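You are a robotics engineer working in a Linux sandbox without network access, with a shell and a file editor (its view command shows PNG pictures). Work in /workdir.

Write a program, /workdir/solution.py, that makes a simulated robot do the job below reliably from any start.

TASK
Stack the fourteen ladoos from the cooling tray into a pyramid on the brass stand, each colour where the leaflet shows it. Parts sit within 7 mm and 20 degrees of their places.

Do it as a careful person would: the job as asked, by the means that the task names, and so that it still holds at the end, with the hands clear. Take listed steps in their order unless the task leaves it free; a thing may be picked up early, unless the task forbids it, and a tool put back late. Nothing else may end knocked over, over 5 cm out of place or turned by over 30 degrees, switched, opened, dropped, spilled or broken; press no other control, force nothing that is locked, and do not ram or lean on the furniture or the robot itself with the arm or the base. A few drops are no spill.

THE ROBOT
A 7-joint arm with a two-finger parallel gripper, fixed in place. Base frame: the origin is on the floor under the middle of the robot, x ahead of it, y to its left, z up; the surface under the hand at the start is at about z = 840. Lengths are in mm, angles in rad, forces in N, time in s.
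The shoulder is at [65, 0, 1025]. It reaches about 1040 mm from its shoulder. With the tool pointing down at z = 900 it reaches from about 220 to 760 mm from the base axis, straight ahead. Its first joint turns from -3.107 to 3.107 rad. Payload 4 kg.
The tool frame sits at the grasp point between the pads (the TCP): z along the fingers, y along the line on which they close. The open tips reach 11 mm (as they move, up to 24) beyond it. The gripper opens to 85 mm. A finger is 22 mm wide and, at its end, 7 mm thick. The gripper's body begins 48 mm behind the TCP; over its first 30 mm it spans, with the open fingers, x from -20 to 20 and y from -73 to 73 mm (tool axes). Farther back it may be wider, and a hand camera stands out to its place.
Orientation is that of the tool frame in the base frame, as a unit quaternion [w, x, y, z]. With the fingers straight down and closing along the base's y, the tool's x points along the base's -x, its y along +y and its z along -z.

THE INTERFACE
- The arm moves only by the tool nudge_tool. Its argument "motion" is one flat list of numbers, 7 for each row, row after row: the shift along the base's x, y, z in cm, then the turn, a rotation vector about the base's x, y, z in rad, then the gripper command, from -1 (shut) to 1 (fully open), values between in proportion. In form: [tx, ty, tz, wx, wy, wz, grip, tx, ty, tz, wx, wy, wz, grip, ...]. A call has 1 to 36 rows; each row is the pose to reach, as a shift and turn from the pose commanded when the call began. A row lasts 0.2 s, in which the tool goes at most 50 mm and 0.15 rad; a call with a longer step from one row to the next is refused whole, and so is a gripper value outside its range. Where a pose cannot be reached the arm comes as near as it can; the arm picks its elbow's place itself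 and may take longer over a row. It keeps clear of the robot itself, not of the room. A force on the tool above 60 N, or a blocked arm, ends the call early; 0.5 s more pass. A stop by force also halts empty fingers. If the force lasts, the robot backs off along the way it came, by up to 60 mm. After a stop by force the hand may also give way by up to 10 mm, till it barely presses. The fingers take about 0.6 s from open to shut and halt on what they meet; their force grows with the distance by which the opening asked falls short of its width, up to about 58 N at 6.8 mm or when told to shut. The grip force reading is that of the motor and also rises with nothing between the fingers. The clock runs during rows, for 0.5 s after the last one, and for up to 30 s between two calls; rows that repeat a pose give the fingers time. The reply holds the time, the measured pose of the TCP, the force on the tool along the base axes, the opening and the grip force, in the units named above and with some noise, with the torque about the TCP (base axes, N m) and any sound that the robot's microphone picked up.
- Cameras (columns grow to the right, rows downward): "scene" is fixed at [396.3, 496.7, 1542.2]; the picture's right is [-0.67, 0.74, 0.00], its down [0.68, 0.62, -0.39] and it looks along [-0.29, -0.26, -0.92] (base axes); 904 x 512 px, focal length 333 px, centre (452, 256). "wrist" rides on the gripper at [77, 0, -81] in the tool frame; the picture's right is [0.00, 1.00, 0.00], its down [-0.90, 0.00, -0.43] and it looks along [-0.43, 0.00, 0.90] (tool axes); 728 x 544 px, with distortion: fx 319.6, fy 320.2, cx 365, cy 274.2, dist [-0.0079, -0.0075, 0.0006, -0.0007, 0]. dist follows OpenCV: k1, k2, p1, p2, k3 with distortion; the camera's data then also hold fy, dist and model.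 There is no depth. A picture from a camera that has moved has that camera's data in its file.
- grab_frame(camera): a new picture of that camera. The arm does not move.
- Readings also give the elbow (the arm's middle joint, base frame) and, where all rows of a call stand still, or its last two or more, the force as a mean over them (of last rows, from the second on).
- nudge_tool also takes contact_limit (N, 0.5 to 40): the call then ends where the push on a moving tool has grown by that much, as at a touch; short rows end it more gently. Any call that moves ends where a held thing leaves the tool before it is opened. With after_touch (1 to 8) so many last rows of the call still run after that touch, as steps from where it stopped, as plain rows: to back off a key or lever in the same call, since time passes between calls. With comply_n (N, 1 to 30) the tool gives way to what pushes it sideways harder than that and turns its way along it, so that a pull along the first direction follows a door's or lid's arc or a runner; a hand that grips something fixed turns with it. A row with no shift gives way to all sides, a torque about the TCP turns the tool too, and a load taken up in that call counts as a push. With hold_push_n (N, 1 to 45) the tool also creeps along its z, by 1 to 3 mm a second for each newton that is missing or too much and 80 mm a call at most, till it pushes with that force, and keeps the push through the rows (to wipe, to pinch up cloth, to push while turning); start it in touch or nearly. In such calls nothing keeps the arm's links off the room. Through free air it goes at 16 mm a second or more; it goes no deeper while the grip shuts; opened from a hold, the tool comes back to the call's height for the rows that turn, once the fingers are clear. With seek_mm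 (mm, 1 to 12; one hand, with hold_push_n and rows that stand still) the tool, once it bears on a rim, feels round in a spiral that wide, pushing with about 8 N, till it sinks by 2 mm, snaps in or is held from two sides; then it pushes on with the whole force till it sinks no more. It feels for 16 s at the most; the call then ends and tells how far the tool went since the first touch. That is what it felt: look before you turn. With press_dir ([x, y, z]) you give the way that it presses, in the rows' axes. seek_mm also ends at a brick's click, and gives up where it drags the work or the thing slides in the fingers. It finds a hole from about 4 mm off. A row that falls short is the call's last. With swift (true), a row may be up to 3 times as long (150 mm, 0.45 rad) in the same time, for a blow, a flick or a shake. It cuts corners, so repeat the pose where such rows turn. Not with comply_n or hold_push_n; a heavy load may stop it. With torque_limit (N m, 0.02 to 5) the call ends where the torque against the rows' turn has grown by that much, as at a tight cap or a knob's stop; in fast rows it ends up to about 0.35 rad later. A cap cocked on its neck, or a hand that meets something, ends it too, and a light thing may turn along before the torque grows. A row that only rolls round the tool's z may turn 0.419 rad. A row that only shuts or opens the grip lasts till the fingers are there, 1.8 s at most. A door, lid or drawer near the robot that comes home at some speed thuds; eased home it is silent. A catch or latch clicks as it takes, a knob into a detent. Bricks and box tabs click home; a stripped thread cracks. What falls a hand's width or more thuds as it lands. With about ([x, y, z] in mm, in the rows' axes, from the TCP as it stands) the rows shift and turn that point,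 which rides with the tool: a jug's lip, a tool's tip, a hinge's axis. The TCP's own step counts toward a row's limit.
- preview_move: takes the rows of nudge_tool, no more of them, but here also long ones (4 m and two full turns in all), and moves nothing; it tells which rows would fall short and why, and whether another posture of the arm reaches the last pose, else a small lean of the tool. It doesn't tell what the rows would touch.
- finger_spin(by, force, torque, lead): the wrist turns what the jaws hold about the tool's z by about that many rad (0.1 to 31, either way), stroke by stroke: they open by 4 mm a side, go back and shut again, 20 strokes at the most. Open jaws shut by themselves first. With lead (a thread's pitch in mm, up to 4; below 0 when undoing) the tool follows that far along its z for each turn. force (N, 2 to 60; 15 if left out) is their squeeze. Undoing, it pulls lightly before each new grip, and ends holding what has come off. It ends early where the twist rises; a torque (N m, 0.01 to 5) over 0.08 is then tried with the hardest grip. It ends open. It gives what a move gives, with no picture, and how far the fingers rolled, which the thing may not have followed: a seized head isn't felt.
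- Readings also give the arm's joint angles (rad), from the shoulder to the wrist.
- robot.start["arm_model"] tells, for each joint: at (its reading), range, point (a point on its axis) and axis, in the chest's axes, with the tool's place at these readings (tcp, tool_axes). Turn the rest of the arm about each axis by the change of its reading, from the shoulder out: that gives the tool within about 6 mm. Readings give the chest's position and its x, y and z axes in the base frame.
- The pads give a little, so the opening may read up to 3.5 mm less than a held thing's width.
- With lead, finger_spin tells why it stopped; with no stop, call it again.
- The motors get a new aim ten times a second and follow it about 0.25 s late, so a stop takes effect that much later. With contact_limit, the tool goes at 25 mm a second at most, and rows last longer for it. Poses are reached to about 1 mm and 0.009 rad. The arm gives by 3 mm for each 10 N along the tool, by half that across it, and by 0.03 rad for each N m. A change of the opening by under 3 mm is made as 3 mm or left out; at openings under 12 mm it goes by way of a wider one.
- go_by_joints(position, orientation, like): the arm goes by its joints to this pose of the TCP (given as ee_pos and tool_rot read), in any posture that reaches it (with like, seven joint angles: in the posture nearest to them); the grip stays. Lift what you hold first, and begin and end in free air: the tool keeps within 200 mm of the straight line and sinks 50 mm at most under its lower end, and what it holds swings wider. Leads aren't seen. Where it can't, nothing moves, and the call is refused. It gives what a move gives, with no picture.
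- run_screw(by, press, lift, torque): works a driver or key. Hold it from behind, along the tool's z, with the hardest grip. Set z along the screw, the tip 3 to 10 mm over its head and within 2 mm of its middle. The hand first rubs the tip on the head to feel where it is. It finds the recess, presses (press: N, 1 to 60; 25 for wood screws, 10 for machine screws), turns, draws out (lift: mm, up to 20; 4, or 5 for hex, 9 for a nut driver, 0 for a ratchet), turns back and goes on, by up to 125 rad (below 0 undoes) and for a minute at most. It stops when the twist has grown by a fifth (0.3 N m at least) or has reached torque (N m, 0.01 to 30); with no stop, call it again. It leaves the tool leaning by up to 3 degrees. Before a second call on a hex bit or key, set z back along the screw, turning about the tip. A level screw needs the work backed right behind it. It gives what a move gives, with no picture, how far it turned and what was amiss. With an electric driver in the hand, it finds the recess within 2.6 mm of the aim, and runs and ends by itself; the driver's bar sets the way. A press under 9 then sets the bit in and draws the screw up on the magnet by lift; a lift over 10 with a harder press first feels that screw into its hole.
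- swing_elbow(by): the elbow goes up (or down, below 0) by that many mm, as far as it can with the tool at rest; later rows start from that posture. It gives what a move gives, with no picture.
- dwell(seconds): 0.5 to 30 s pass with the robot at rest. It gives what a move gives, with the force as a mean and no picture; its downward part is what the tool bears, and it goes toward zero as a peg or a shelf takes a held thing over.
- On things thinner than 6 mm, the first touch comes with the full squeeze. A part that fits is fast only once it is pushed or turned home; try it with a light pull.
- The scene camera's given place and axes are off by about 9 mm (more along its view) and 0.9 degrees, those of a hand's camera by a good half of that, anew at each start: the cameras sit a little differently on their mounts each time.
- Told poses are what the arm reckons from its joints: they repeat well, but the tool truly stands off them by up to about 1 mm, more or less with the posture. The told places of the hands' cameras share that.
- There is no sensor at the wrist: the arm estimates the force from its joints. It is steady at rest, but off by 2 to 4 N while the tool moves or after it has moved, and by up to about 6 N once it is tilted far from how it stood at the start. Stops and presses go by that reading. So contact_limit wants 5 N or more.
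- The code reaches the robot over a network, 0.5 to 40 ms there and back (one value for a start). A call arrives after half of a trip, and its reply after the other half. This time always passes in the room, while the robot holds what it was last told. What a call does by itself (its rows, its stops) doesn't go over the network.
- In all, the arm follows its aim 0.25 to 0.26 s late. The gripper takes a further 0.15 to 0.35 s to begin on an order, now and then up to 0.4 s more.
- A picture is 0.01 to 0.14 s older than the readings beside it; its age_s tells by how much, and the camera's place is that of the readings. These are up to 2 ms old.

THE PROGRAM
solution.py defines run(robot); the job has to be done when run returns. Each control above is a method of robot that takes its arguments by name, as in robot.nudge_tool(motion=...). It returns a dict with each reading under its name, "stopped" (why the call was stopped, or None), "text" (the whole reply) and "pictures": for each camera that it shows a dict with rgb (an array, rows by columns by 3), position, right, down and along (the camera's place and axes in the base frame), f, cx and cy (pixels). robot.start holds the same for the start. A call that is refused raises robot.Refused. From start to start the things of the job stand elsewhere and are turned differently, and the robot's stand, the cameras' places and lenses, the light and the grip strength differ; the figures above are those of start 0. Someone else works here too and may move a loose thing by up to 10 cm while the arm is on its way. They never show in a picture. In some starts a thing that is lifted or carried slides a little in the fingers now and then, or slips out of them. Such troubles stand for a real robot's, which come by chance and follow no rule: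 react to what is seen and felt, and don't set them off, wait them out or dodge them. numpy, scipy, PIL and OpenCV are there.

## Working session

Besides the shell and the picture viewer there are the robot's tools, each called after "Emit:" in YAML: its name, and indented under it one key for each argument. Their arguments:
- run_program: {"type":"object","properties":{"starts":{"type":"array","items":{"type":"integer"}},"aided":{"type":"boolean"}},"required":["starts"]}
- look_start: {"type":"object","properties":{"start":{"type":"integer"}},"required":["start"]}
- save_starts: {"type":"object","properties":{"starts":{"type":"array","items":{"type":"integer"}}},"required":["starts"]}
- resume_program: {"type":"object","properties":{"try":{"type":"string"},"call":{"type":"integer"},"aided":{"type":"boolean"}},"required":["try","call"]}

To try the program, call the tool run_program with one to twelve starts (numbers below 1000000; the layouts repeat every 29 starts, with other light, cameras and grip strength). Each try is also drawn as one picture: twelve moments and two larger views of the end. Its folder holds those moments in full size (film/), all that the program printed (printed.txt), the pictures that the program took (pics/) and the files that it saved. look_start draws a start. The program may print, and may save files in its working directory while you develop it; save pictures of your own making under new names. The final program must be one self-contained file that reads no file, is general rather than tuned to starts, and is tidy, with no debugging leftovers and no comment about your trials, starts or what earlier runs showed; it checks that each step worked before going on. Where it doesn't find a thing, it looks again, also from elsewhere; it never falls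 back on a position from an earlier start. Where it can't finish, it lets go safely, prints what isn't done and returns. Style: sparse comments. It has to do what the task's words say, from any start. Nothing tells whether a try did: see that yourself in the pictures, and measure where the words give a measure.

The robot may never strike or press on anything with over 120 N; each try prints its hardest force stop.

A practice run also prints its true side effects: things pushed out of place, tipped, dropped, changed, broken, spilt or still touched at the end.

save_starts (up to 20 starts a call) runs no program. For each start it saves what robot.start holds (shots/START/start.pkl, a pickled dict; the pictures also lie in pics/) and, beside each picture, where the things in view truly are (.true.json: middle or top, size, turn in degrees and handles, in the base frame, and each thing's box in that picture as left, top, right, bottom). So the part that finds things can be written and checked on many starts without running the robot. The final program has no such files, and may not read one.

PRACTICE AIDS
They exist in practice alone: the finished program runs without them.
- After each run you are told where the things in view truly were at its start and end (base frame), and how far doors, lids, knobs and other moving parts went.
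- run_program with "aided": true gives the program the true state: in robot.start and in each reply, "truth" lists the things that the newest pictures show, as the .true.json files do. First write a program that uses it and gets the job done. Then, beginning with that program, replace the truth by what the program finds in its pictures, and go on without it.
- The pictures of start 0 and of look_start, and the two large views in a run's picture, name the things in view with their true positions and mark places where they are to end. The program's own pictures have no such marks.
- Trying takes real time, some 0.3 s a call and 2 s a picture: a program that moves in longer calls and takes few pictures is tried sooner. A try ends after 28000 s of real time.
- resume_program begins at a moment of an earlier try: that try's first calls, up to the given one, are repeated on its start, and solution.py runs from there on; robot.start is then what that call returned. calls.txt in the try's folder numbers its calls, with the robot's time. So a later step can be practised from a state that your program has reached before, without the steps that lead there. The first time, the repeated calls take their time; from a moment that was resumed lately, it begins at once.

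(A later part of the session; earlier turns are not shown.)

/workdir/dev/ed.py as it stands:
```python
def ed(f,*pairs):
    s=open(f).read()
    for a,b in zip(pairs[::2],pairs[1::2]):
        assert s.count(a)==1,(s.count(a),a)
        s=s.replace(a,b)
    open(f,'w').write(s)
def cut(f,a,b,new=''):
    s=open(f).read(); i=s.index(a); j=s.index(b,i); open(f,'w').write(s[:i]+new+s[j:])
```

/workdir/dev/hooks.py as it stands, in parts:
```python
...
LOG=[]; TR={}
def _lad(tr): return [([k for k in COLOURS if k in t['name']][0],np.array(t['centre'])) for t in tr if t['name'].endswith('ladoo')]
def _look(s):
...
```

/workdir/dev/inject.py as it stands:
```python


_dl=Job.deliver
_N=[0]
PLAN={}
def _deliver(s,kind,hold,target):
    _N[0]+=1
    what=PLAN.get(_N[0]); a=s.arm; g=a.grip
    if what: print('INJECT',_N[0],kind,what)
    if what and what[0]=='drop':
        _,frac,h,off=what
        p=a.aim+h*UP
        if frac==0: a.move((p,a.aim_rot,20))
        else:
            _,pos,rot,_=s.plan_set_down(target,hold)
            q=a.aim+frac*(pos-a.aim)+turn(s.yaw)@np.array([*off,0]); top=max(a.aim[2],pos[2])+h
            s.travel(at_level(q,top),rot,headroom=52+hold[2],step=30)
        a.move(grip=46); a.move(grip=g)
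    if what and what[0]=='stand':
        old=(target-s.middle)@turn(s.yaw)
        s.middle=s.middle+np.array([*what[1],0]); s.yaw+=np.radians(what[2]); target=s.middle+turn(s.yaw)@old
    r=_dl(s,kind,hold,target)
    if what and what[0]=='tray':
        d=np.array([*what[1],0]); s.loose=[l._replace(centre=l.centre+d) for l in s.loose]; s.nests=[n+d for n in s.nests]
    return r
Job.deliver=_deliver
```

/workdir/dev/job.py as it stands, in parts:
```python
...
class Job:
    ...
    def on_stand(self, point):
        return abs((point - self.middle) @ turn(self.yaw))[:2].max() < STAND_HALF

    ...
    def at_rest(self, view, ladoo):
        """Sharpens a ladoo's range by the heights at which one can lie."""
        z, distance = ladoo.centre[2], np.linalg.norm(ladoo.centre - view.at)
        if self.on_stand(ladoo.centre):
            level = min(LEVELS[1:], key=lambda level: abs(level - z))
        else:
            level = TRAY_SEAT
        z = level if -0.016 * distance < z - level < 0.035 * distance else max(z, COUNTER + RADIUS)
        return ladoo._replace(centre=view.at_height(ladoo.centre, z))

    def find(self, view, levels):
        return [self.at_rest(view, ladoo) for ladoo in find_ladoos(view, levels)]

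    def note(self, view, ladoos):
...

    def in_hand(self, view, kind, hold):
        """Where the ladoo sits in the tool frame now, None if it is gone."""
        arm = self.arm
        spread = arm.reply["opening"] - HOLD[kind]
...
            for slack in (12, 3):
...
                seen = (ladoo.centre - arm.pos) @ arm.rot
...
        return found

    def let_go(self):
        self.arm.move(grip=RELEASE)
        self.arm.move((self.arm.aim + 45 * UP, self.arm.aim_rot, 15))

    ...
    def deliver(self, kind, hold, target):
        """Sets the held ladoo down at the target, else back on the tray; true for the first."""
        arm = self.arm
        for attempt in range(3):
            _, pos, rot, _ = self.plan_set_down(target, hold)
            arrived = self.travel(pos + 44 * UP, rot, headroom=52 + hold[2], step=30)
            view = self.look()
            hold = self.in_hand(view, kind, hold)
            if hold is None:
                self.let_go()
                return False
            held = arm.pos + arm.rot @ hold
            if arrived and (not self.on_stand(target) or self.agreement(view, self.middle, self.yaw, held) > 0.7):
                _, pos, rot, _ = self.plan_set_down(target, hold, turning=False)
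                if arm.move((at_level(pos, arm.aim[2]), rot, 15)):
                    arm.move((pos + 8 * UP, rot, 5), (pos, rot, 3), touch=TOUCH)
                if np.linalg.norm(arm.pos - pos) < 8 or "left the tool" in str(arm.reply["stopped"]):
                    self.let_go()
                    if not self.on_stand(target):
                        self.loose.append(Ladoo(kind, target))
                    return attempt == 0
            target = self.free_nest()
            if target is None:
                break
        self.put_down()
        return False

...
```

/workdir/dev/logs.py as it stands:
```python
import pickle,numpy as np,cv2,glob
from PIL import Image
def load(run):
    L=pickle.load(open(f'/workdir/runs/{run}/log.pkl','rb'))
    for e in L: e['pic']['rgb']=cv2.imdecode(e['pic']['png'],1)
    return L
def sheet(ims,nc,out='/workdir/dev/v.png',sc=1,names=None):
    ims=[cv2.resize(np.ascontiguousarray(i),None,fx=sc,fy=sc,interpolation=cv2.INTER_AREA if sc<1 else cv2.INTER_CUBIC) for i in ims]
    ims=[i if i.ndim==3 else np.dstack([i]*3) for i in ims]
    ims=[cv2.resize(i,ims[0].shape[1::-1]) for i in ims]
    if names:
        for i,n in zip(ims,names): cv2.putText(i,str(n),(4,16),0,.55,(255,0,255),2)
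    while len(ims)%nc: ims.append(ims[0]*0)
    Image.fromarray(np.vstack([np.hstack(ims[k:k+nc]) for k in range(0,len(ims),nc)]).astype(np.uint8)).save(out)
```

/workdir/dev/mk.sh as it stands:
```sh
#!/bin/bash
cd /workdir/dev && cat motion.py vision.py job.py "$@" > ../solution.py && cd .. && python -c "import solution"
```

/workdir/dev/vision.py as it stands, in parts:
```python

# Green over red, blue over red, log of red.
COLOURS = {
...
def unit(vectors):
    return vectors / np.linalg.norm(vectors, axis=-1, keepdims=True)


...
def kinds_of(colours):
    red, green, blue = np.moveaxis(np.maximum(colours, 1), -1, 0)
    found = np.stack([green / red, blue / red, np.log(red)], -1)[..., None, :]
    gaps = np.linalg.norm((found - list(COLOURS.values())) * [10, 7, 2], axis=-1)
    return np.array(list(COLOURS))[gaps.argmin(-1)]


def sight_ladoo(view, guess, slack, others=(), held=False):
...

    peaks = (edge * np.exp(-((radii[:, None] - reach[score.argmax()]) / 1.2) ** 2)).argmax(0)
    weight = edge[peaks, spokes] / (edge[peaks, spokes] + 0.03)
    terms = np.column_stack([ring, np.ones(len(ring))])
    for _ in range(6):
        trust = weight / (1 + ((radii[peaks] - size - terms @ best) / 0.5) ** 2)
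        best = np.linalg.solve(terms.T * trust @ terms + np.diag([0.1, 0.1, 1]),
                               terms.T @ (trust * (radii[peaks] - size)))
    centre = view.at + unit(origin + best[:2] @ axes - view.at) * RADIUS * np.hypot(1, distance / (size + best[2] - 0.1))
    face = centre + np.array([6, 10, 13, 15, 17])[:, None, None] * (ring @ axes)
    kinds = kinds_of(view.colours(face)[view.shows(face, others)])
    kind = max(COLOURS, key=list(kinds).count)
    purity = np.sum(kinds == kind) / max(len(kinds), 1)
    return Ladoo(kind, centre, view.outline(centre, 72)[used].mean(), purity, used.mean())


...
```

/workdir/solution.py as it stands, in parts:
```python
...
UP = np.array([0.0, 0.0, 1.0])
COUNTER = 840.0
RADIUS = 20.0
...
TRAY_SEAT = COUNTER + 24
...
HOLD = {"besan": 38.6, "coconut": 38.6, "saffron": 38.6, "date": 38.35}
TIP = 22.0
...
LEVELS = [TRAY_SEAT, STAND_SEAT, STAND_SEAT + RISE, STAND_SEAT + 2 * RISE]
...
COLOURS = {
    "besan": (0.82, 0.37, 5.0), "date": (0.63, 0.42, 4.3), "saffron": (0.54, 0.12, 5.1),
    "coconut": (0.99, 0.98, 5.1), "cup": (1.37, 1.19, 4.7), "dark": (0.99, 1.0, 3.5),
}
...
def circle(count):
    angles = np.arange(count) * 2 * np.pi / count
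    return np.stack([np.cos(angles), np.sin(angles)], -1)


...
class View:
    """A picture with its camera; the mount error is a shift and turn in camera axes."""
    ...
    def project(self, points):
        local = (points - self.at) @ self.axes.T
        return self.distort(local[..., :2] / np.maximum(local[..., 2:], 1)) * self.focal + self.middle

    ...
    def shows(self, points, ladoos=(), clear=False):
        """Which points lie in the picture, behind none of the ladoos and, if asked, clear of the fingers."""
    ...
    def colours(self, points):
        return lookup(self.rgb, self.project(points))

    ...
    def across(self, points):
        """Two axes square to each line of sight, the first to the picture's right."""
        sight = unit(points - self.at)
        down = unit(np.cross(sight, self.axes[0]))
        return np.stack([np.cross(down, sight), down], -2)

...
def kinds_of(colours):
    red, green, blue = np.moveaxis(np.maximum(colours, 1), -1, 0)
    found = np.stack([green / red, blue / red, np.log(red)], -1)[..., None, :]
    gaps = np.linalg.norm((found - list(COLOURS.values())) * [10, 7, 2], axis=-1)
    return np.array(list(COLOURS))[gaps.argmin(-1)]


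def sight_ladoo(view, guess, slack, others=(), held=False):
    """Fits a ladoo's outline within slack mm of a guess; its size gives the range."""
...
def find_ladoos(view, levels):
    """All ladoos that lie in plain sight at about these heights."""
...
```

View /workdir/dev/v.png

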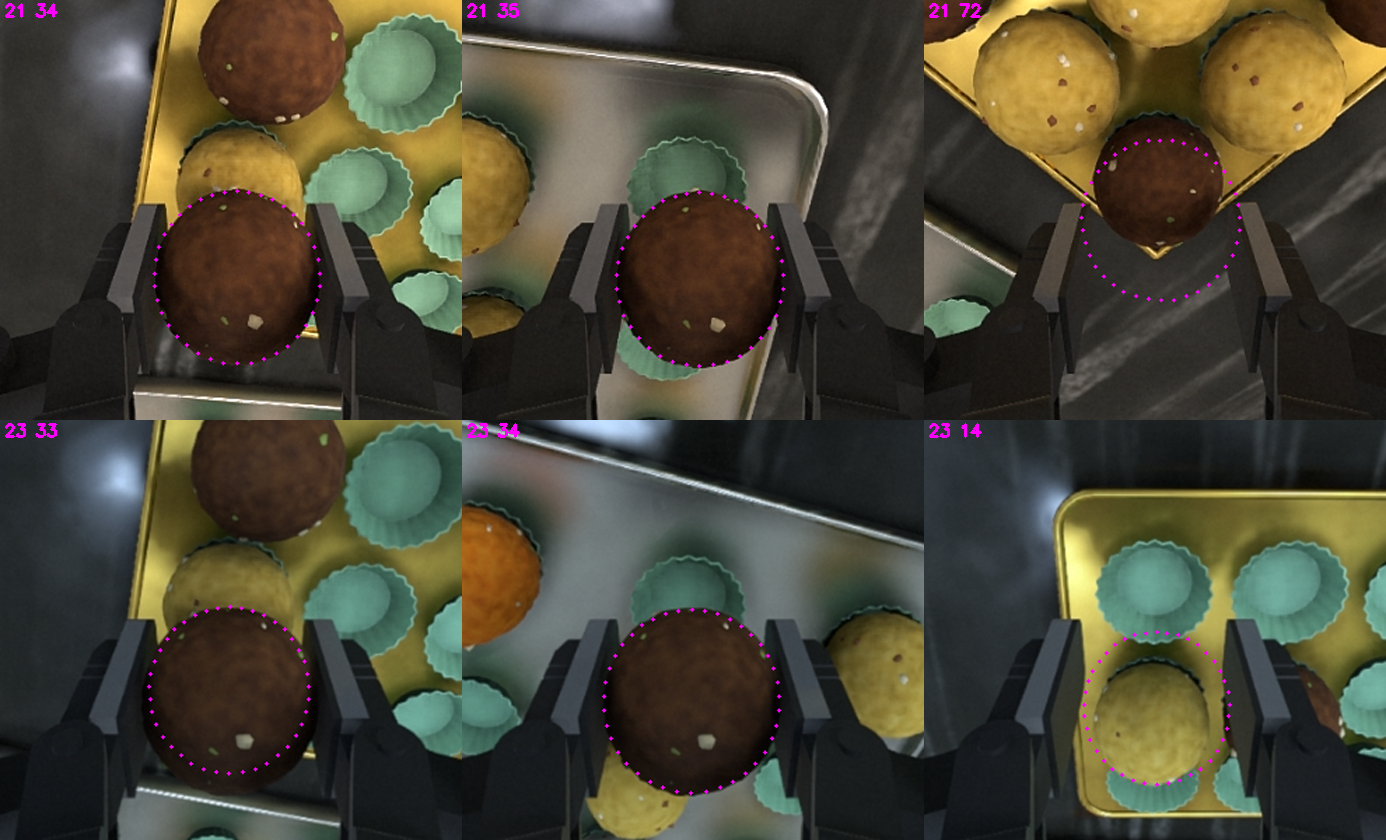

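```bash
cd /workdir/dev && python - <<'E'
from ed import *
cut('job.py','    def in_hand(self','    def let_go(self','''    def in_hand(self, view, kind, hold):
        """Where the ladoo sits in the tool frame now, None if it is gone."""
        arm = self.arm
        spread = arm.reply["opening"] - HOLD[kind]
        best, found = (0.4 if spread > 0.25 else 0.6), (hold if spread > 0.9 else None)
        for slide in (0, -7, 7):
            seen = hold + [0, 0, slide]
            for slack in (12, 3):
                ladoo = sight_ladoo(view, arm.pos + arm.rot @ (seen * [1, 0, 1]), slack, held=True)
                seen = (ladoo.centre - arm.pos) @ arm.rot
            if ladoo.kind == kind and ladoo.outline > best and abs(seen[1]) < 4 and seen[2] < TIP + 4:
                best, found = ladoo.outline + 0.05, seen * [1, 0, 1]
        return found

''')
ed('job.py','pos + 28 * UP','pos + 44 * UP')
E
./mk.sh && cat > t2.py <<'E'
import sys,re,glob,os; sys.path.insert(0,'/workdir')
from logs import *
from solution import *
import types
errs=[]
for d in sorted(glob.glob('/workdir/runs/01[6-9]_*')):
    run=os.path.basename(d)
    if not os.path.exists(d+'/trace.txt'): continue
    L=load(run)
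    for line in open(d+'/trace.txt'):
        m=re.match(r'\[(\d+) t\d+\] in_hand (\w+) \[(.*?)\] -> (None|\[.*?\])',line)
        if not m: continue
        e=L[int(m[1])]; kind=m[2]; hold=np.array(m[3].split(),float); old=None if m[4]=='None' else np.array(m[4][1:-1].split(),float)
        j=Job.__new__(Job); j.arm=types.SimpleNamespace(pos=e['pos'],rot=e['rot'],reply={'opening':e['opening']})
        r=j.in_hand(View(e['pic'],e['mount']),kind,hold)
        tr=[np.array(t['centre']) for t in e['truth'] if t['name'].endswith('ladoo')]
        c=min(tr,key=lambda c:np.linalg.norm(c-e['pos']-e['rot']@hold)); t=(c-e['pos'])@e['rot']
        held=np.linalg.norm(t-hold)<16
        if held and r is not None and old is not None: errs.append(np.r_[r-t,old-t])
        if held!=(r is not None) or (held and np.linalg.norm(r-t)>3) or (r is hold): print(run,m[1],kind,'true',t.round(1),'new',None if r is None else r.round(1),'old',old,e['opening'])
errs=np.array(errs); print(len(errs),errs.mean(0).round(2),errs.std(0).round(2),abs(errs).max(0).round(1))
E
python t2.py
```

```text
140 [ 0.24  0.03 -0.32  0.2   0.03 -0.25] [0.63 0.43 0.52 0.86 0.43 1.01] [ 1.9  1.3  1.6  6.7  1.3 10. ]
```

```bash
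cd /workdir/dev && cat > p1.py <<'E'
PLAN.update({3:('stand',(45,-30),12),8:('drop',0.75,40,(0,0)),13:('drop',1,10,(-40,-30)),16:('stand',(-14,12),6)})
E
./mk.sh hooks.py inject.py p1.py; python - <<'E'
import re,glob,numpy as np
a=[];b=[]
for f in glob.glob('/workdir/runs/01[678]_*/trace.txt'):
    L=open(f).read().split('\n')
    for p,l in zip(L,L[1:]):
        if ' agreement ' in l:
            (a if 'in_hand' in p else b).append(float(l.split()[-1]))
print(np.sort(a)[:15],np.sort(b)[:15])
E
```

```text
[0.95 0.95 0.95 0.95 0.96 0.97 0.97 0.97 0.97 0.97 0.97 0.97 0.97 0.97
 0.98] [0.88 0.88 0.88 0.88 0.97 0.98 0.98 0.98 0.98 0.98 0.98 0.99 0.99 0.99
 0.99]
```

Emit:
run_program:
  starts: [25,27]
  aided: true

```text
start 25: the program ran to its end; ended at 673 s after 469 calls; force stops 0; side effects: py besan on the floor; picture: runs/020_start25/film.png
truly, at the start (base frame, mm): date and nut ladoo middle [357.0, 616.0, 864.0], turned 94.0 degrees; almond besan ladoo middle [310.0, 667.0, 864.0], turned -16.0 degrees; date and nut ladoo middle [407.0, 663.0, 864.0], turned 55.0 degrees; almond besan ladoo middle [256.0, 426.0, 864.0], turned -122.0 degrees; almond besan ladoo middle [359.0, 714.0, 864.0], turned 60.0 degrees; almond besan ladoo middle [161.0, 528.0, 864.0], turned 164.0 degrees; date and nut ladoo middle [208.0, 477.0, 864.0], turned -36.0 degrees; almond besan ladoo middle [258.0, 523.0, 864.0], turned 166.0 degrees; date and nut ladoo middle [308.0, 570.0, 864.0], turned 28.0 degrees; coconut rava ladoo middle [260.0, 621.0, 864.0], turned 40.0 degrees; almond besan ladoo middle [405.0, 565.0, 864.0], turned -108.0 degrees; almond besan ladoo middle [306.0, 472.0, 864.0], turned 68.0 degrees; coconut rava ladoo middle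 [210.0, 575.0, 864.0], turned -91.0 degrees; saffron boondi ladoo middle [355.0, 519.0, 864.0], turned 95.0 degrees; square brass sweet stand middle [424.0, 354.0, 852.0], turned -45.0 degrees; steel sugar bowl middle [573.0, 205.0, 871.0], turned -45.0 degrees
truly, at the end (base frame, mm): date and nut ladoo middle [424.0, 289.0, 876.0], turned 121.0 degrees; almond besan ladoo middle [391.0, 322.0, 876.0], turned -46.0 degrees; date and nut ladoo middle [360.0, 353.0, 876.0], turned 11.0 degrees; almond besan ladoo middle [423.0, 354.0, 876.0], turned -151.0 degrees; almond besan ladoo middle [456.0, 354.0, 899.0], turned 27.0 degrees; date and nut ladoo middle [424.0, 418.0, 876.0], turned 177.0 degrees; almond besan ladoo middle [391.0, 385.0, 876.0], turned 108.0 degrees; date and nut ladoo middle [489.0, 353.0, 876.0], turned -15.0 degrees; coconut rava ladoo middle [423.0, 386.0, 900.0], turned 16.0 degrees; almond besan ladoo middle [456.0, 321.0, 876.0], turned 131.0 degrees; almond besan ladoo middle [456.0, 386.0, 876.0], turned 99.0 degrees; coconut rava ladoo middle [424.0, 322.0, 899.0], turned -85.0 degrees; saffron boondi ladoo middle [356.0, 519.0, 864.0], turned 95.0 degrees; square brass sweet stand middle [424.0, 354.0, 852.0], turned -45.0 degrees; steel sugar bowl middle [573.0, 205.0, 871.0], turned -45.0 degrees; long steel cooling tray middle [308.0, 570.0, 846.0], turned -47.0 degrees
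INJECT 3 date ('stand', (45, -30), 12)
[19 t87] agreement 0.27
[20 t97] deliver False
[21 t101] agreement 0.27
[29 t120] survey views 8 stacked [0, 1] loose 11 missing {'date': 1} astray ['besan[309.4 668.2 860. ] o0.94 p1.00']
INJECT 8 besan ('drop', 0.75, 40, (0, 0))
[51 t228] in_hand besan [-0.4 -0.  14.4] -> None open 39.2
[51 t231] deliver False
[59 t252] survey views 8 stacked [0, 1, 2, 3, 4, 5] loose 7 missing {'besan': 1} astray []
INJECT 13 coconut ('drop', 1, 10, (-40, -30))
[81 t365] in_hand coconut [ 0.3 -0.  17.2] -> None open 39.2
[81 t368] deliver False
[89 t391] survey views 8 stacked [0, 1, 2, 3, 4, 5, 6, 7, 8, 9, 11] loose 2 missing {'besan': 1} astray []
[102 t436] survey views 8 stacked [0, 1, 2, 3, 4, 5, 6, 7, 8, 9, 10, 11] loose 1 missing {'besan': 1} astray []
[110 t458] survey views 8 stacked [0, 1, 2, 3, 4, 5, 6, 7, 8, 9, 10, 11] loose 1 missing {'besan': 1} astray []
[118 t478] survey views 8 stacked [0, 1, 2, 3, 4, 5, 6, 7, 8, 9, 10, 11] loose 1 missing {'besan': 1} astray []
[126 t500] survey views 8 stacked [0, 1, 2, 3, 4, 5, 6, 7, 8, 9, 10, 11] loose 1 missing {'besan': 1} astray []
[134 t521] survey views 8 stacked [0, 1, 2, 3, 4, 5, 6, 7, 8, 9, 10, 11] loose 1 missing {'besan': 1} astray []
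[142 t542] survey views 8 stacked [0, 1, 2, 3, 4, 5, 6, 7, 8, 9, 10, 11] loose 1 missing {'besan': 1} astray []
[150 t563] survey views 8 stacked [0, 1, 2, 3, 4, 5, 6, 7, 8, 9, 10, 11] loose 1 missing {'besan': 1} astray []
[158 t584] survey views 8 stacked [0, 1, 2, 3, 4, 5, 6, 7, 8, 9, 10, 11] loose 1 missing {'besan': 1} astray []
[166 t606] survey views 8 stacked [0, 1, 2, 3, 4, 5, 6, 7, 8, 9, 10, 11] loose 1 missing {'besan': 1} astray []
[174 t628] survey views 8 stacked [0, 1, 2, 3, 4, 5, 6, 7, 8, 9, 10, 11] loose 1 missing {'besan': 1} astray []
[182 t649] survey views 8 stacked [0, 1, 2, 3, 4, 5, 6, 7, 8, 9, 10, 11] loose 1 missing {'besan': 1} astray []
[190 t670] survey views 8 stacked [0, 1, 2, 3, 4, 5, 6, 7, 8, 9, 10, 11] loose 1 missing {'besan': 1} astray []
Not stacked: besan in layer 2, saffron in layer 3
cpu 128 pics 191

start 27: the program ran to its end; ended at 437 s after 294 calls; force stops 0; side effects: none; picture: runs/020_start27/film.png
truly, at the start (base frame, mm): date and nut ladoo middle [370.0, 639.0, 864.0], turned 94.0 degrees; almond besan ladoo middle [322.0, 689.0, 864.0], turned -15.0 degrees; date and nut ladoo middle [419.0, 685.0, 864.0], turned 56.0 degrees; almond besan ladoo middle [270.0, 448.0, 864.0], turned -121.0 degrees; almond besan ladoo middle [371.0, 736.0, 864.0], turned 61.0 degrees; almond besan ladoo middle [174.0, 549.0, 864.0], turned 164.0 degrees; date and nut ladoo middle [222.0, 498.0, 864.0], turned -36.0 degrees; almond besan ladoo middle [271.0, 545.0, 864.0], turned 166.0 degrees; date and nut ladoo middle [320.0, 592.0, 864.0], turned 28.0 degrees; coconut rava ladoo middle [272.0, 643.0, 864.0], turned 40.0 degrees; almond besan ladoo middle [418.0, 588.0, 864.0], turned -108.0 degrees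; almond besan ladoo middle [319.0, 494.0, 864.0], turned 69.0 degrees; coconut rava ladoo middle [223.0, 596.0, 864.0], turned -90.0 degrees; saffron boondi ladoo middle [369.0, 541.0, 864.0], turned 95.0 degrees; long steel cooling tray middle [320.0, 592.0, 846.0], turned -47.0 degrees
truly, at the end (base frame, mm): date and nut ladoo middle [460.0, 324.0, 876.0], turned 116.0 degrees; almond besan ladoo middle [492.0, 389.0, 899.0], turned -42.0 degrees; date and nut ladoo middle [395.0, 389.0, 876.0], turned 10.0 degrees; almond besan ladoo middle [427.0, 389.0, 900.0], turned 76.0 degrees; almond besan ladoo middle [427.0, 357.0, 876.0], turned 104.0 degrees; date and nut ladoo middle [459.0, 454.0, 876.0], turned 120.0 degrees; almond besan ladoo middle [428.0, 422.0, 876.0], turned -171.0 degrees; date and nut ladoo middle [524.0, 389.0, 876.0], turned -7.0 degrees; coconut rava ladoo middle [460.0, 422.0, 900.0], turned 0.0 degrees; almond besan ladoo middle [492.0, 357.0, 876.0], turned -100.0 degrees; almond besan ladoo middle [492.0, 422.0, 876.0], turned 151.0 degrees; coconut rava ladoo middle [460.0, 357.0, 899.0], turned -56.0 degrees; saffron boondi ladoo middle [460.0, 389.0, 923.0], turned 72.0 degrees; square brass sweet stand middle [460.0, 389.0, 852.0], turned -45.0 degrees; steel sugar bowl middle [608.0, 241.0, 871.0], turned -45.0 degrees; long steel cooling tray middle [320.0, 592.0, 846.0], turned -47.0 degrees
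INJECT 3 date ('stand', (45, -30), 12)
[19 t86] agreement 0.27
[20 t96] deliver False
[21 t100] agreement 0.28
[25 t109] survey views 4 stacked [0, 1] loose 12 missing {} astray ['coconut[234.4 591.7 876.6] o0.63 p1.00', 'besan[322.5 690.1 860. ] o0.96 p1.00']
INJECT 8 besan ('drop', 0.75, 40, (0, 0))
[45 t212] in_hand besan [-0.1  0.  14.8] -> None open 38.7
[45 t215] deliver False
[49 t225] survey views 4 stacked [0, 1, 2, 3, 4, 5] loose 8 missing {} astray ['besan[262.4 358.8 864. ] o0.90 p1.00']
INJECT 13 coconut ('drop', 1, 10, (-40, -30))
[68 t329] in_hand coconut [-0.5  0.  16.7] -> None open 39.3
[68 t332] deliver False
[72 t344] survey views 4 stacked [0, 1, 2, 3, 4, 5, 6, 7, 8, 9, 11] loose 3 missing {} astray []
INJECT 16 saffron ('stand', (-14, 12), 6)
[84 t399] agreement 0.47
[85 t410] deliver False
[86 t412] agreement 0.52
[88 t414] survey views 2 stacked [0, 1, 2, 3, 4, 5, 6, 7, 8, 9, 10, 11, 12] loose 1 missing {} astray []
The pyramid is complete.
cpu 37 pics 93
```

```bash
cd /workdir/dev && cat > t1.py <<'E'
import sys; sys.path.insert(0,'/workdir')
from logs import *
from solution import *
ims=[];names=[]
L=load('020_start25')
print([ (l[0],l[1].round()) for l in L[30]['loose'] if l[0]=='date'])
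for k in range(21,30):
    e=L[k]; v=View(e['pic'],e['mount']); im=e['pic']['rgb'].copy()
    tr=[np.array(t['centre']) for t in e['truth'] if t['name'].startswith('date')]
    f=find_ladoos(v,LEVELS[:2])
    for l in f:
        for p in v.project(l.centre+20.3*circle(20)@v.across(l.centre)): cv2.circle(im,tuple(p.round().astype(int)),1,(255,0,255),-1)
    for c in tr:
        if c[2]<870 and v.shows(c,clear=True):
            l=sight_ladoo(v,c,3); print(k,c,l.kind,l.centre.round(),round(l.outline,2),round(l.purity,2),round(l.shown,2),any(np.linalg.norm(x.centre-c)<25 for x in f))
    ims.append(im[:400]);names.append(k)
sheet(ims,3,sc=.7,names=names)
E
python t1.py; sed -n '/^\[19 /,/^\[36 /p' ../runs/020_start25/trace.txt | cut -c1-150 | head -40
```

```text
[('date', array([357., 616., 864.]))]
21 [306. 472. 864.] date [307. 474. 862.] 0.86 0.96 1.0 True
22 [306. 472. 864.] date [307. 474. 862.] 0.9 0.95 1.0 True
23 [306. 472. 864.] date [307. 472. 863.] 0.89 0.96 1.0 True
24 [306. 472. 864.] date [306. 471. 862.] 0.95 0.97 1.0 True
25 [357. 616. 864.] date [357. 616. 861.] 0.89 0.99 1.0 True
25 [407. 663. 864.] date [409. 663. 859.] 0.96 0.69 1.0 False
27 [306. 472. 864.] date [307. 475. 863.] 0.87 0.96 1.0 True
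28 [357. 616. 864.] date [356. 622. 859.] 0.77 0.96 0.56 False
28 [407. 663. 864.] date [408. 668. 859.] 0.72 0.99 0.49 False
28 [306. 472. 864.] date [306. 475. 862.] 0.9 0.96 1.0 True
[19 t87] in_hand date [ 0.2 -0.  14.4] -> [ 0.3 -0.  14. ] open 39.2
[19 t87] agreement 0.27
[20 t90] in_hand date [ 0.3 -0.  14. ] -> [-0.3 -0.  14.5] open 39.2
[20 t97] deliver False
[21 t101] agreement 0.27
[21 t101] agreement 0.99
[22 t102] agreement 0.99
[23 t103] seated 1 True
[23 t103] seated 1 True
[23 t103] seated 0 True
[23 t103] seated 0 True
[29 t120] survey views 8 stacked [0, 1] loose 11 missing {'date': 1} astray ['besan[309.4 668.2 860. ] o0.94 p1.00']
[29 t120] plan_grasp cost 3 hold [ 0.   0.  14.5] open 54 [ 45.   0. 180.]
[30 t124] confirm date[307.9 473.1 864. ] o0.90 p0.95 -> date[306.2 472.2 864. ] o0.90 p0.95
[30 t124] plan_grasp cost 3 hold [ 0.   0.  14.5] open 54 [ 45.   0. 180.]
[31 t127] confirm date[306.2 472.2 864. ] o0.90 p0.95 -> date[306.3 472.1 864. ] o0.90 p0.95
[31 t129] pick [ 0.2 -0.  14.8] open 39.2 f 0.7
[32 t132] in_hand date [ 0.2 -0.  14.8] -> [-0.1 -0.  14.7] open 39.2
[32 t132] agreement 1.00
[32 t140] deliver True
[33 t143] seated 2 True
[33 t143] agreement 0.99
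[33 t143] plan_grasp cost 0 hold [ 0.   0.  14.5] open 54 [ 30.   0. 180.]
[34 t145] confirm besan[257.1 427.9 864. ] o0.86 p1.00 -> besan[255.9 426.6 864. ] o0.86 p1.00
[34 t145] plan_grasp cost 0 hold [ 0.   0.  14.5] open 54 [ 30.   0. 180.]
[35 t148] confirm besan[255.9 426.6 864. ] o0.86 p1.00 -> besan[255.7 426.1 864. ] o0.86 p1.00
[35 t150] pick [-0.9  0.  14.4] open 39.5 f 1.4
[36 t154] in_hand besan [-0.9  0.  14.4] -> [-0.5 -0.  13.6] open 39.5
```

View /workdir/dev/v.png

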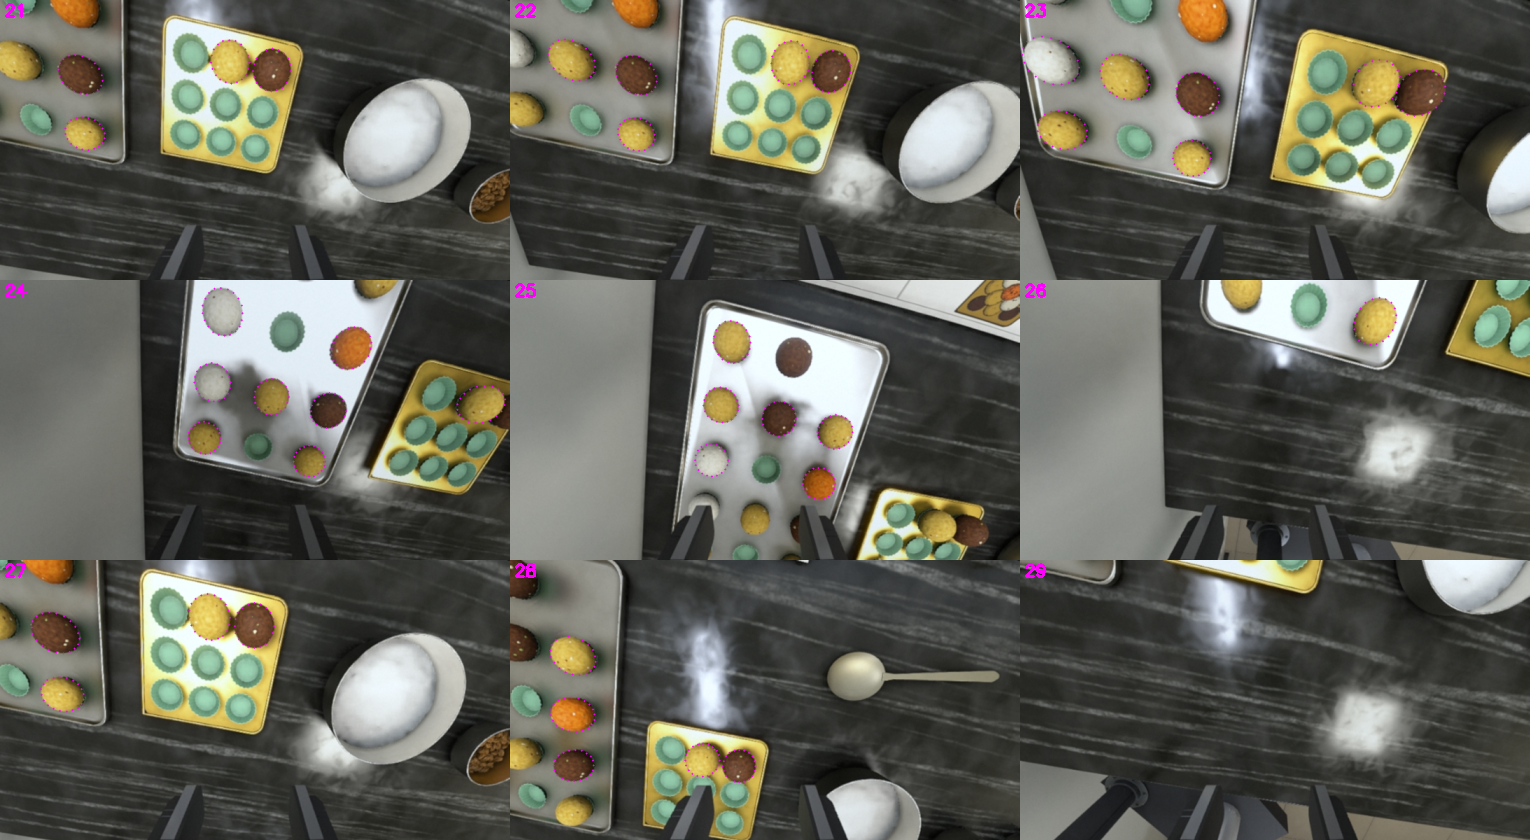

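```bash
cd /workdir/dev && cat > t3.py <<'E'
import sys,glob,os,pickle; sys.path.insert(0,'/workdir')
from logs import *
from solution import *
from multiprocessing import Pool
def one(run):
    out=[]
    L=load(run)
    for k,e in enumerate(L):
        if 'mount' not in e or not e.get('truth') or not np.any(e['mount']): continue
        if not any(w in e['tag'] for w in ('look_at','pick')): continue
        v=View(e['pic'],e['mount'])
        tr=[([q for q in COLOURS if q in t['name']][0],np.array(t['centre'])) for t in e['truth'] if t['name'].endswith('ladoo')]
        for kind,c in tr:
            oth=[o for _,o in tr if o is not c]
            face=c+np.array([6,10,13,15])[:,None,None]*(circle(24)@v.across(c))
            sh=v.shows(face,oth,clear=True)
            if sh.mean()<0.95 or np.linalg.norm(c-v.at)>450: continue
            out.append((run,k,kind,c,v.colours(face)[sh]))
    return out
runs=[os.path.basename(os.path.dirname(f)) for f in sorted(glob.glob('/workdir/runs/0[12]*/trace.txt'))]
with Pool(4) as p: R=sum(p.map(one,runs),[])
pickle.dump(R,open('faces.pkl','wb'))
for kind in ('besan','date','coconut','saffron'):
    S=[r for r in R if r[2]==kind]
    pu=np.array([np.mean(kinds_of(r[4])==kind) for r in S])
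    print(kind,len(S),np.percentile(pu,[0,0.5,2,10,50]).round(2))
    for i in np.argsort(pu)[:6]:
        r=S[i]; m=np.median(r[4],0); print('   ',r[0],r[1],r[3],round(pu[i],2),dict(Counter(map(str,kinds_of(r[4])))),np.round([m[1]/m[0],m[2]/m[0],np.log(m[0])],2))
E
nproc; python t3.py
```

```text
2
besan 1520 [0.93 0.95 0.98 0.99 1.  ]
    020_start27 49 [460. 389. 876.] 0.93 {'besan': 87, 'date': 7} [0.82 0.36 5.01]
    020_start25 128 [391. 322. 876.] 0.93 {'besan': 87, 'date': 7} [0.8  0.34 4.97]
    020_start25 161 [391. 322. 876.] 0.94 {'besan': 87, 'date': 6} [0.81 0.38 4.92]
    019_start21 33 [313. 492. 864.] 0.95 {'besan': 88, 'date': 5} [0.79 0.34 4.82]
    020_start25 121 [391. 322. 876.] 0.95 {'besan': 89, 'date': 5} [0.81 0.37 4.92]
    020_start27 49 [491. 421. 876.] 0.95 {'besan': 89, 'date': 5} [0.83 0.38 5.01]
date 963 [0.74 0.9  0.93 0.96 0.98]
    020_start25 25 [407. 663. 864.] 0.74 {'date': 71, 'besan': 12, 'coconut': 13} [0.74 0.67 4.59]
    018_start20 17 [333. 525. 864.] 0.83 {'date': 80, 'besan': 5, 'coconut': 10, 'dark': 1} [0.73 0.67 4.48]
    018_start14 19 [346. 560. 864.] 0.86 {'date': 83, 'coconut': 13} [0.74 0.68 4.52]
    020_start25 124 [424. 289. 876.] 0.88 {'date': 81, 'besan': 11} [0.64 0.45 4.67]
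    020_start25 7 [407. 663. 864.] 0.9 {'date': 86, 'besan': 10} [0.72 0.61 4.62]
    020_start25 188 [424. 289. 876.] 0.9 {'date': 84, 'coconut': 1, 'besan': 8} [0.64 0.44 4.54]
coconut 501 [0.96 0.96 0.99 1.   1.  ]
    020_start25 153 [424. 322. 899.] 0.96 {'coconut': 92, 'besan': 4} [0.97 0.96 5.18]
    020_start25 84 [424. 322. 899.] 0.96 {'coconut': 92, 'besan': 4} [0.97 0.96 5.05]
    020_start25 113 [424. 322. 899.] 0.96 {'coconut': 92, 'besan': 4} [0.97 0.96 5.1 ]
    020_start25 186 [424. 322. 899.] 0.97 {'coconut': 89, 'besan': 3} [0.98 0.96 5.22]
    020_start25 129 [424. 322. 899.] 0.97 {'coconut': 93, 'besan': 3} [0.97 0.97 5.11]
    020_start25 137 [424. 322. 899.] 0.97 {'coconut': 93, 'besan': 3} [0.98 0.97 5.07]
saffron 354 [0.83 0.83 0.85 0.97 0.99]
    020_start25 169 [356. 519. 864.] 0.83 {'saffron': 80, 'besan': 3, 'date': 13} [0.59 0.3  5.26]
    020_start25 97 [356. 519. 864.] 0.83 {'saffron': 80, 'besan': 2, 'date': 14} [0.59 0.29 5.26]
    020_start25 129 [356. 519. 864.] 0.83 {'saffron': 80, 'besan': 2, 'date': 14} [0.58 0.27 5.28]
    020_start25 161 [356. 519. 864.] 0.84 {'saffron': 81, 'besan': 3, 'date': 12} [0.59 0.3  5.22]
    020_start25 137 [356. 519. 864.] 0.84 {'saffron': 81, 'besan': 2, 'date': 13} [0.58 0.26 5.24]
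    020_start25 6 [355. 519. 864.] 0.84 {'saffron': 81, 'besan': 1, 'date': 14} [0.58 0.28 5.24]
```

```bash
cd /workdir/dev && python - <<'E'
from ed import *
cut('vision.py','# Green over red','Ladoo = ','''# Green over red, blue over red, log of red; glare gives some kinds a second, paler shade.
SHADES = [
    ("besan", 0.82, 0.37, 5.0), ("coconut", 0.99, 0.98, 5.1),
    ("date", 0.63, 0.42, 4.3), ("date", 0.74, 0.67, 4.55),
    ("saffron", 0.54, 0.12, 5.1), ("saffron", 0.58, 0.26, 5.25),
    ("cup", 1.37, 1.19, 4.7), ("dark", 0.99, 1.0, 3.5),
]
SHADE_KINDS = np.array([shade[0] for shade in SHADES])
''')
ed('vision.py','(found - list(COLOURS.values()))','(found - [shade[1:] for shade in SHADES])','np.array(list(COLOURS))[gaps','SHADE_KINDS[gaps',
'kind = max(COLOURS, key=list(kinds).count)','kind = str(max(SHADE_KINDS, key=list(kinds).count))')
ed('hooks.py','for k in COLOURS','for k in SHADE_KINDS')
ed('job.py','''        z = level if -0.016 * distance < z - level < 0.035 * distance else max(z, COUNTER + RADIUS)
''','''        doubt = 0.035 * distance * max(1, distance / 170)
        z = level if -0.45 * doubt < z - level < doubt else max(z, COUNTER + RADIUS)
''','self.yaw, held) > 0.7)','self.yaw, held) > 0.8)')
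E
./mk.sh && python - <<'E'
import sys,pickle; sys.path.insert(0,'/workdir')
from solution import *
R=pickle.load(open('/workdir/dev/faces.pkl','rb'))
for kind in ('besan','date','coconut','saffron'):
    S=[r for r in R if r[2]==kind]
    pu=np.array([np.mean(kinds_of(r[4])==kind) for r in S])
    print(kind,len(S),np.percentile(pu,[0,0.5,2,10,50]).round(2))
E
cat > t4.py <<'E'
import sys,glob,os,pickle; sys.path.insert(0,'/workdir')
from logs import *
from solution import *
from multiprocessing import Pool
def one(run):
    L=load(run); out=Counter(); bad=[]
    for k,e in enumerate(L[:110]):
        if not e.get('truth') or not np.any(e['mount']) or not ('survey' in e['tag'] or 'follow' in e['tag']): continue
        v=View(e['pic'],e['mount']); j=Job.__new__(Job); j.middle=e['middle']; j.yaw=e['yaw']
        tr=[([q for q in SHADE_KINDS if q in t['name']][0],np.array(t['centre'])) for t in e['truth'] if t['name'].endswith('ladoo')]
        for l in j.find(v,LEVELS):
            kind,c=min(tr,key=lambda t:np.linalg.norm(t[1]-l.centre)); d=np.linalg.norm(c-l.centre)
            out['n']+=1
            if kind!=l.kind or d>10: bad.append((run,k,l.kind,l.centre.round(),round(l.outline,2),str(kind),c,round(np.linalg.norm(c-v.at))))
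    return out,bad
runs=[os.path.basename(os.path.dirname(f)) for f in sorted(glob.glob('/workdir/runs/0[12]*/trace.txt'))]
with Pool(2) as p: R=p.map(one,runs)
print(sum(r[0]['n'] for r in R))
for r in R:
    for b in r[1]: print(*b)
E
time python t4.py
```

```text
besan 1520 [0.93 0.95 0.97 0.99 1.  ]
date 963 [0.94 0.95 0.96 0.98 0.99]
coconut 501 [0.88 0.89 0.95 0.99 1.  ]
saffron 354 [0.94 0.96 0.97 0.98 0.99]
1327
016_start13 7 coconut [291. 559. 891.] 0.77 coconut [277. 553. 864.] 307
016_start26 10 coconut [294. 599. 892.] 0.74 coconut [280. 602. 864.] 307
017_start18 7 coconut [306. 581. 892.] 0.68 coconut [294. 577. 864.] 305
017_start19 7 coconut [317. 614. 883.] 0.73 coconut [308. 612. 864.] 317
017_start24 7 coconut [607. 209. 896.] 0.75 coconut [593. 219. 864.] 310
017_start26 7 coconut [295. 602. 896.] 0.65 coconut [280. 602. 864.] 308
018_start14 7 coconut [308. 612. 884.] 0.71 coconut [300. 613. 864.] 306
018_start14 20 coconut [258. 573. 883.] 0.67 coconut [249. 568. 864.] 310
018_start14 47 coconut [257. 572. 883.] 0.71 coconut [249. 568. 864.] 309
018_start14 63 besan [493. 284. 860.] 0.58 besan [492. 286. 876.] 285
018_start14 64 besan [496. 345. 863.] 0.74 besan [492. 350. 876.] 249
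018_start14 65 besan [470. 302. 860.] 0.76 besan [460. 319. 876.] 366
018_start14 65 besan [505. 336. 860.] 0.68 besan [492. 350. 876.] 365
018_start14 68 besan [495. 346. 863.] 0.74 besan [492. 350. 876.] 247
018_start14 69 besan [470. 304. 860.] 0.77 besan [460. 319. 876.] 356
018_start14 69 besan [504. 337. 860.] 0.68 besan [492. 350. 876.] 355
018_start20 18 coconut [295. 580. 891.] 0.72 coconut [285. 575. 864.] 303
018_start20 31 coconut [297. 577. 891.] 0.71 coconut [285. 575. 864.] 311
018_start20 31 date [536. 302. 860.] 0.59 date [524. 318. 876.] 389
018_start20 36 coconut [296. 581. 895.] 0.71 coconut [285. 575. 864.] 301
018_start20 52 besan [506. 342. 860.] 0.67 besan [492. 351. 876.] 358
018_start20 53 coconut [297. 578. 891.] 0.75 coconut [285. 575. 864.] 308
018_start20 70 besan [427. 285. 866.] 0.61 besan [428. 286. 876.] 295
018_start20 72 besan [504. 344. 862.] 0.68 besan [492. 351. 876.] 349
018_start20 73 coconut [297. 578. 893.] 0.73 coconut [285. 575. 864.] 310
018_start20 73 date [537. 300. 860.] 0.58 date [524. 318. 876.] 400
018_start20 77 coconut [296. 581. 895.] 0.72 coconut [285. 575. 864.] 300
019_start21 7 coconut [255. 633. 884.] 0.73 coconut [248. 634. 864.] 307
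019_start21 23 besan [169. 518. 864.] 0.6 besan [161. 529. 864.] 462
019_start21 24 besan [168. 519. 864.] 0.61 besan [161. 529. 864.] 385
019_start21 39 besan [437. 405. 900.] 0.6 besan [455. 385. 876.] 397
019_start21 51 besan [460. 383. 863.] 0.66 besan [455. 385. 876.] 251
019_start21 53 coconut [256. 637. 891.] 0.77 coconut [248. 634. 864.] 292
019_start21 90 besan [389. 409. 900.] 0.64 besan [391. 386. 876.] 378
019_start23 7 coconut [260. 599. 924.] 0.59 coconut [229. 589. 864.] 312
019_start23 39 coconut [241. 592. 888.] 0.64 coconut [229. 589. 864.] 301
019_start23 50 besan [461. 383. 863.] 0.67 besan [456. 386. 876.] 247
019_start23 75 besan [460. 384. 863.] 0.75 besan [456. 386. 876.] 243
019_start23 90 besan [391. 386. 860.] 0.65 besan [392. 385. 876.] 278
019_start23 92 besan [392. 381. 864.] 0.63 besan [392. 385. 876.] 246
019_start23 93 coconut [444. 362. 876.] 0.66 besan [423. 354. 876.] 402
020_start25 25 coconut [270. 626. 892.] 0.69 coconut [260. 621. 864.] 289
020_start25 28 coconut [639. 376. 935.] 0.81 date [489. 354. 876.] 280
020_start25 58 coconut [650. 364. 930.] 0.74 date [489. 354. 876.] 283
020_start25 82 besan [423. 354. 860.] 0.62 besan [423. 354. 876.] 276
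020_start25 83 besan [464. 381. 860.] 0.7 besan [456. 387. 876.] 254
020_start25 83 besan [423. 350. 860.] 0.68 besan [423. 354. 876.] 254
020_start25 83 besan [391. 315. 864.] 0.65 besan [391. 322. 876.] 263
020_start25 84 coconut [440. 292. 876.] 0.87 date [424. 289. 876.] 416
020_start25 84 besan [434. 336. 860.] 0.61 besan [423. 354. 876.] 375
020_start25 84 besan [470. 371. 860.] 0.59 besan [456. 387. 876.] 374
020_start25 88 coconut [638. 376. 935.] 0.78 date [489. 353. 876.] 279
020_start25 96 besan [385. 311. 860.] 0.59 besan [391. 322. 876.] 252
020_start25 98 besan [463. 369. 860.] 0.65 besan [456. 386. 876.] 363
020_start25 101 coconut [647. 370. 929.] 0.75 date [489. 353. 876.] 283
020_start25 101 besan [451. 390. 860.] 0.71 besan [456. 386. 876.] 292
020_start25 106 besan [462. 371. 860.] 0.63 besan [456. 386. 876.] 356
020_start25 108 besan [458. 319. 863.] 0.64 besan [456. 321. 876.] 269
020_start25 109 coconut [648. 368. 932.] 0.75 date [489. 353. 876.] 283
020_start27 7 coconut [283. 644. 888.] 0.7 coconut [272. 643. 864.] 298
020_start27 49 besan [501. 408. 862.] 0.62 besan [491. 421. 876.] 356
020_start27 70 besan [496. 418. 867.] 0.66 besan [491. 422. 876.] 263
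020_start27 70 besan [428. 352. 867.] 0.61 besan [427. 357. 876.] 274
020_start27 71 besan [508. 407. 860.] 0.59 besan [491. 422. 876.] 389
real	3m54.243s
user	7m24.403s
sys	0m3.191s
```

```bash
cd /workdir/dev && python - <<'E'
from ed import *
ed('job.py','''        return [self.at_rest(view, ladoo) for ladoo in find_ladoos(view, levels)]
''','''        ladoos = [self.at_rest(view, ladoo) for ladoo in find_ladoos(view, levels)]
        return [ladoo for ladoo in ladoos if self.on_stand(ladoo.centre) == (ladoo.centre[2] > TRAY_SEAT + 6)]
''')
ed('vision.py','''    centre = view.at + unit(origin + best[:2] @ axes - view.at) * RADIUS * np.hypot(1, distance / (size + best[2] - 0.1))
''','''    sight = unit(origin + best[:2] @ axes - view.at)
    centre = view.at + sight * RADIUS * np.hypot(1, distance / (size + best[2] - 0.1))
''')
E
./mk.sh && cd .. && awk 'length>120{print FILENAME": "FNR": "length}' solution.py; wc -l solution.py; python -m pyflakes solution.py 2>&1 | head; grep -n "open(\|pickle\|truth\|print" solution.py; sed -n 1,36p solution.py
```

```text
839 solution.py
python3.13: No module named pyflakes
820:            print("The brass stand was not found.")
835:        print("The robot refused a move:", refusal)
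839:    print("Not stacked: " + ", ".join(undone) if undone else "The pyramid is complete.")
import itertools
from collections import Counter, namedtuple

import cv2
import numpy as np
from scipy.optimize import least_squares
from scipy.spatial.transform import Rotation

UP = np.array([0.0, 0.0, 1.0])
COUNTER = 840.0
RADIUS = 20.0
PITCH = 45.0
RISE = 23.8
TRAY_SEAT = COUNTER + 24
STAND_SEAT = COUNTER + 36
STAND_RIM = COUNTER + 18
CUP_RIM = COUNTER + 24.4
STAND_HALF = 78.0

# Openings. Ladoos crumble, so the hold is only just under their width.
OPEN, RELEASE = 54.0, 46.0
HOLD = {"besan": 38.6, "coconut": 38.6, "saffron": 38.6, "date": 38.35}
TIP = 22.0
REACH = 700.0
TOUCH = 10.0

# The leaflet's steps: layer, row (+ is back), column (+ is left), kind.
LEAFLET = [
    (0, 1, 0, "besan"), (0, 1, -1, "date"), (0, 1, 1, "date"),
    (0, 0, 0, "besan"), (0, 0, -1, "besan"), (0, 0, 1, "besan"),
    (0, -1, 0, "besan"), (0, -1, -1, "date"), (0, -1, 1, "date"),
    (1, 0.5, -0.5, "besan"), (1, 0.5, 0.5, "coconut"),
    (1, -0.5, -0.5, "coconut"), (1, -0.5, 0.5, "besan"),
    (2, 0, 0, "saffron"),
]
KINDS = [step[3] for step in LEAFLET]
```

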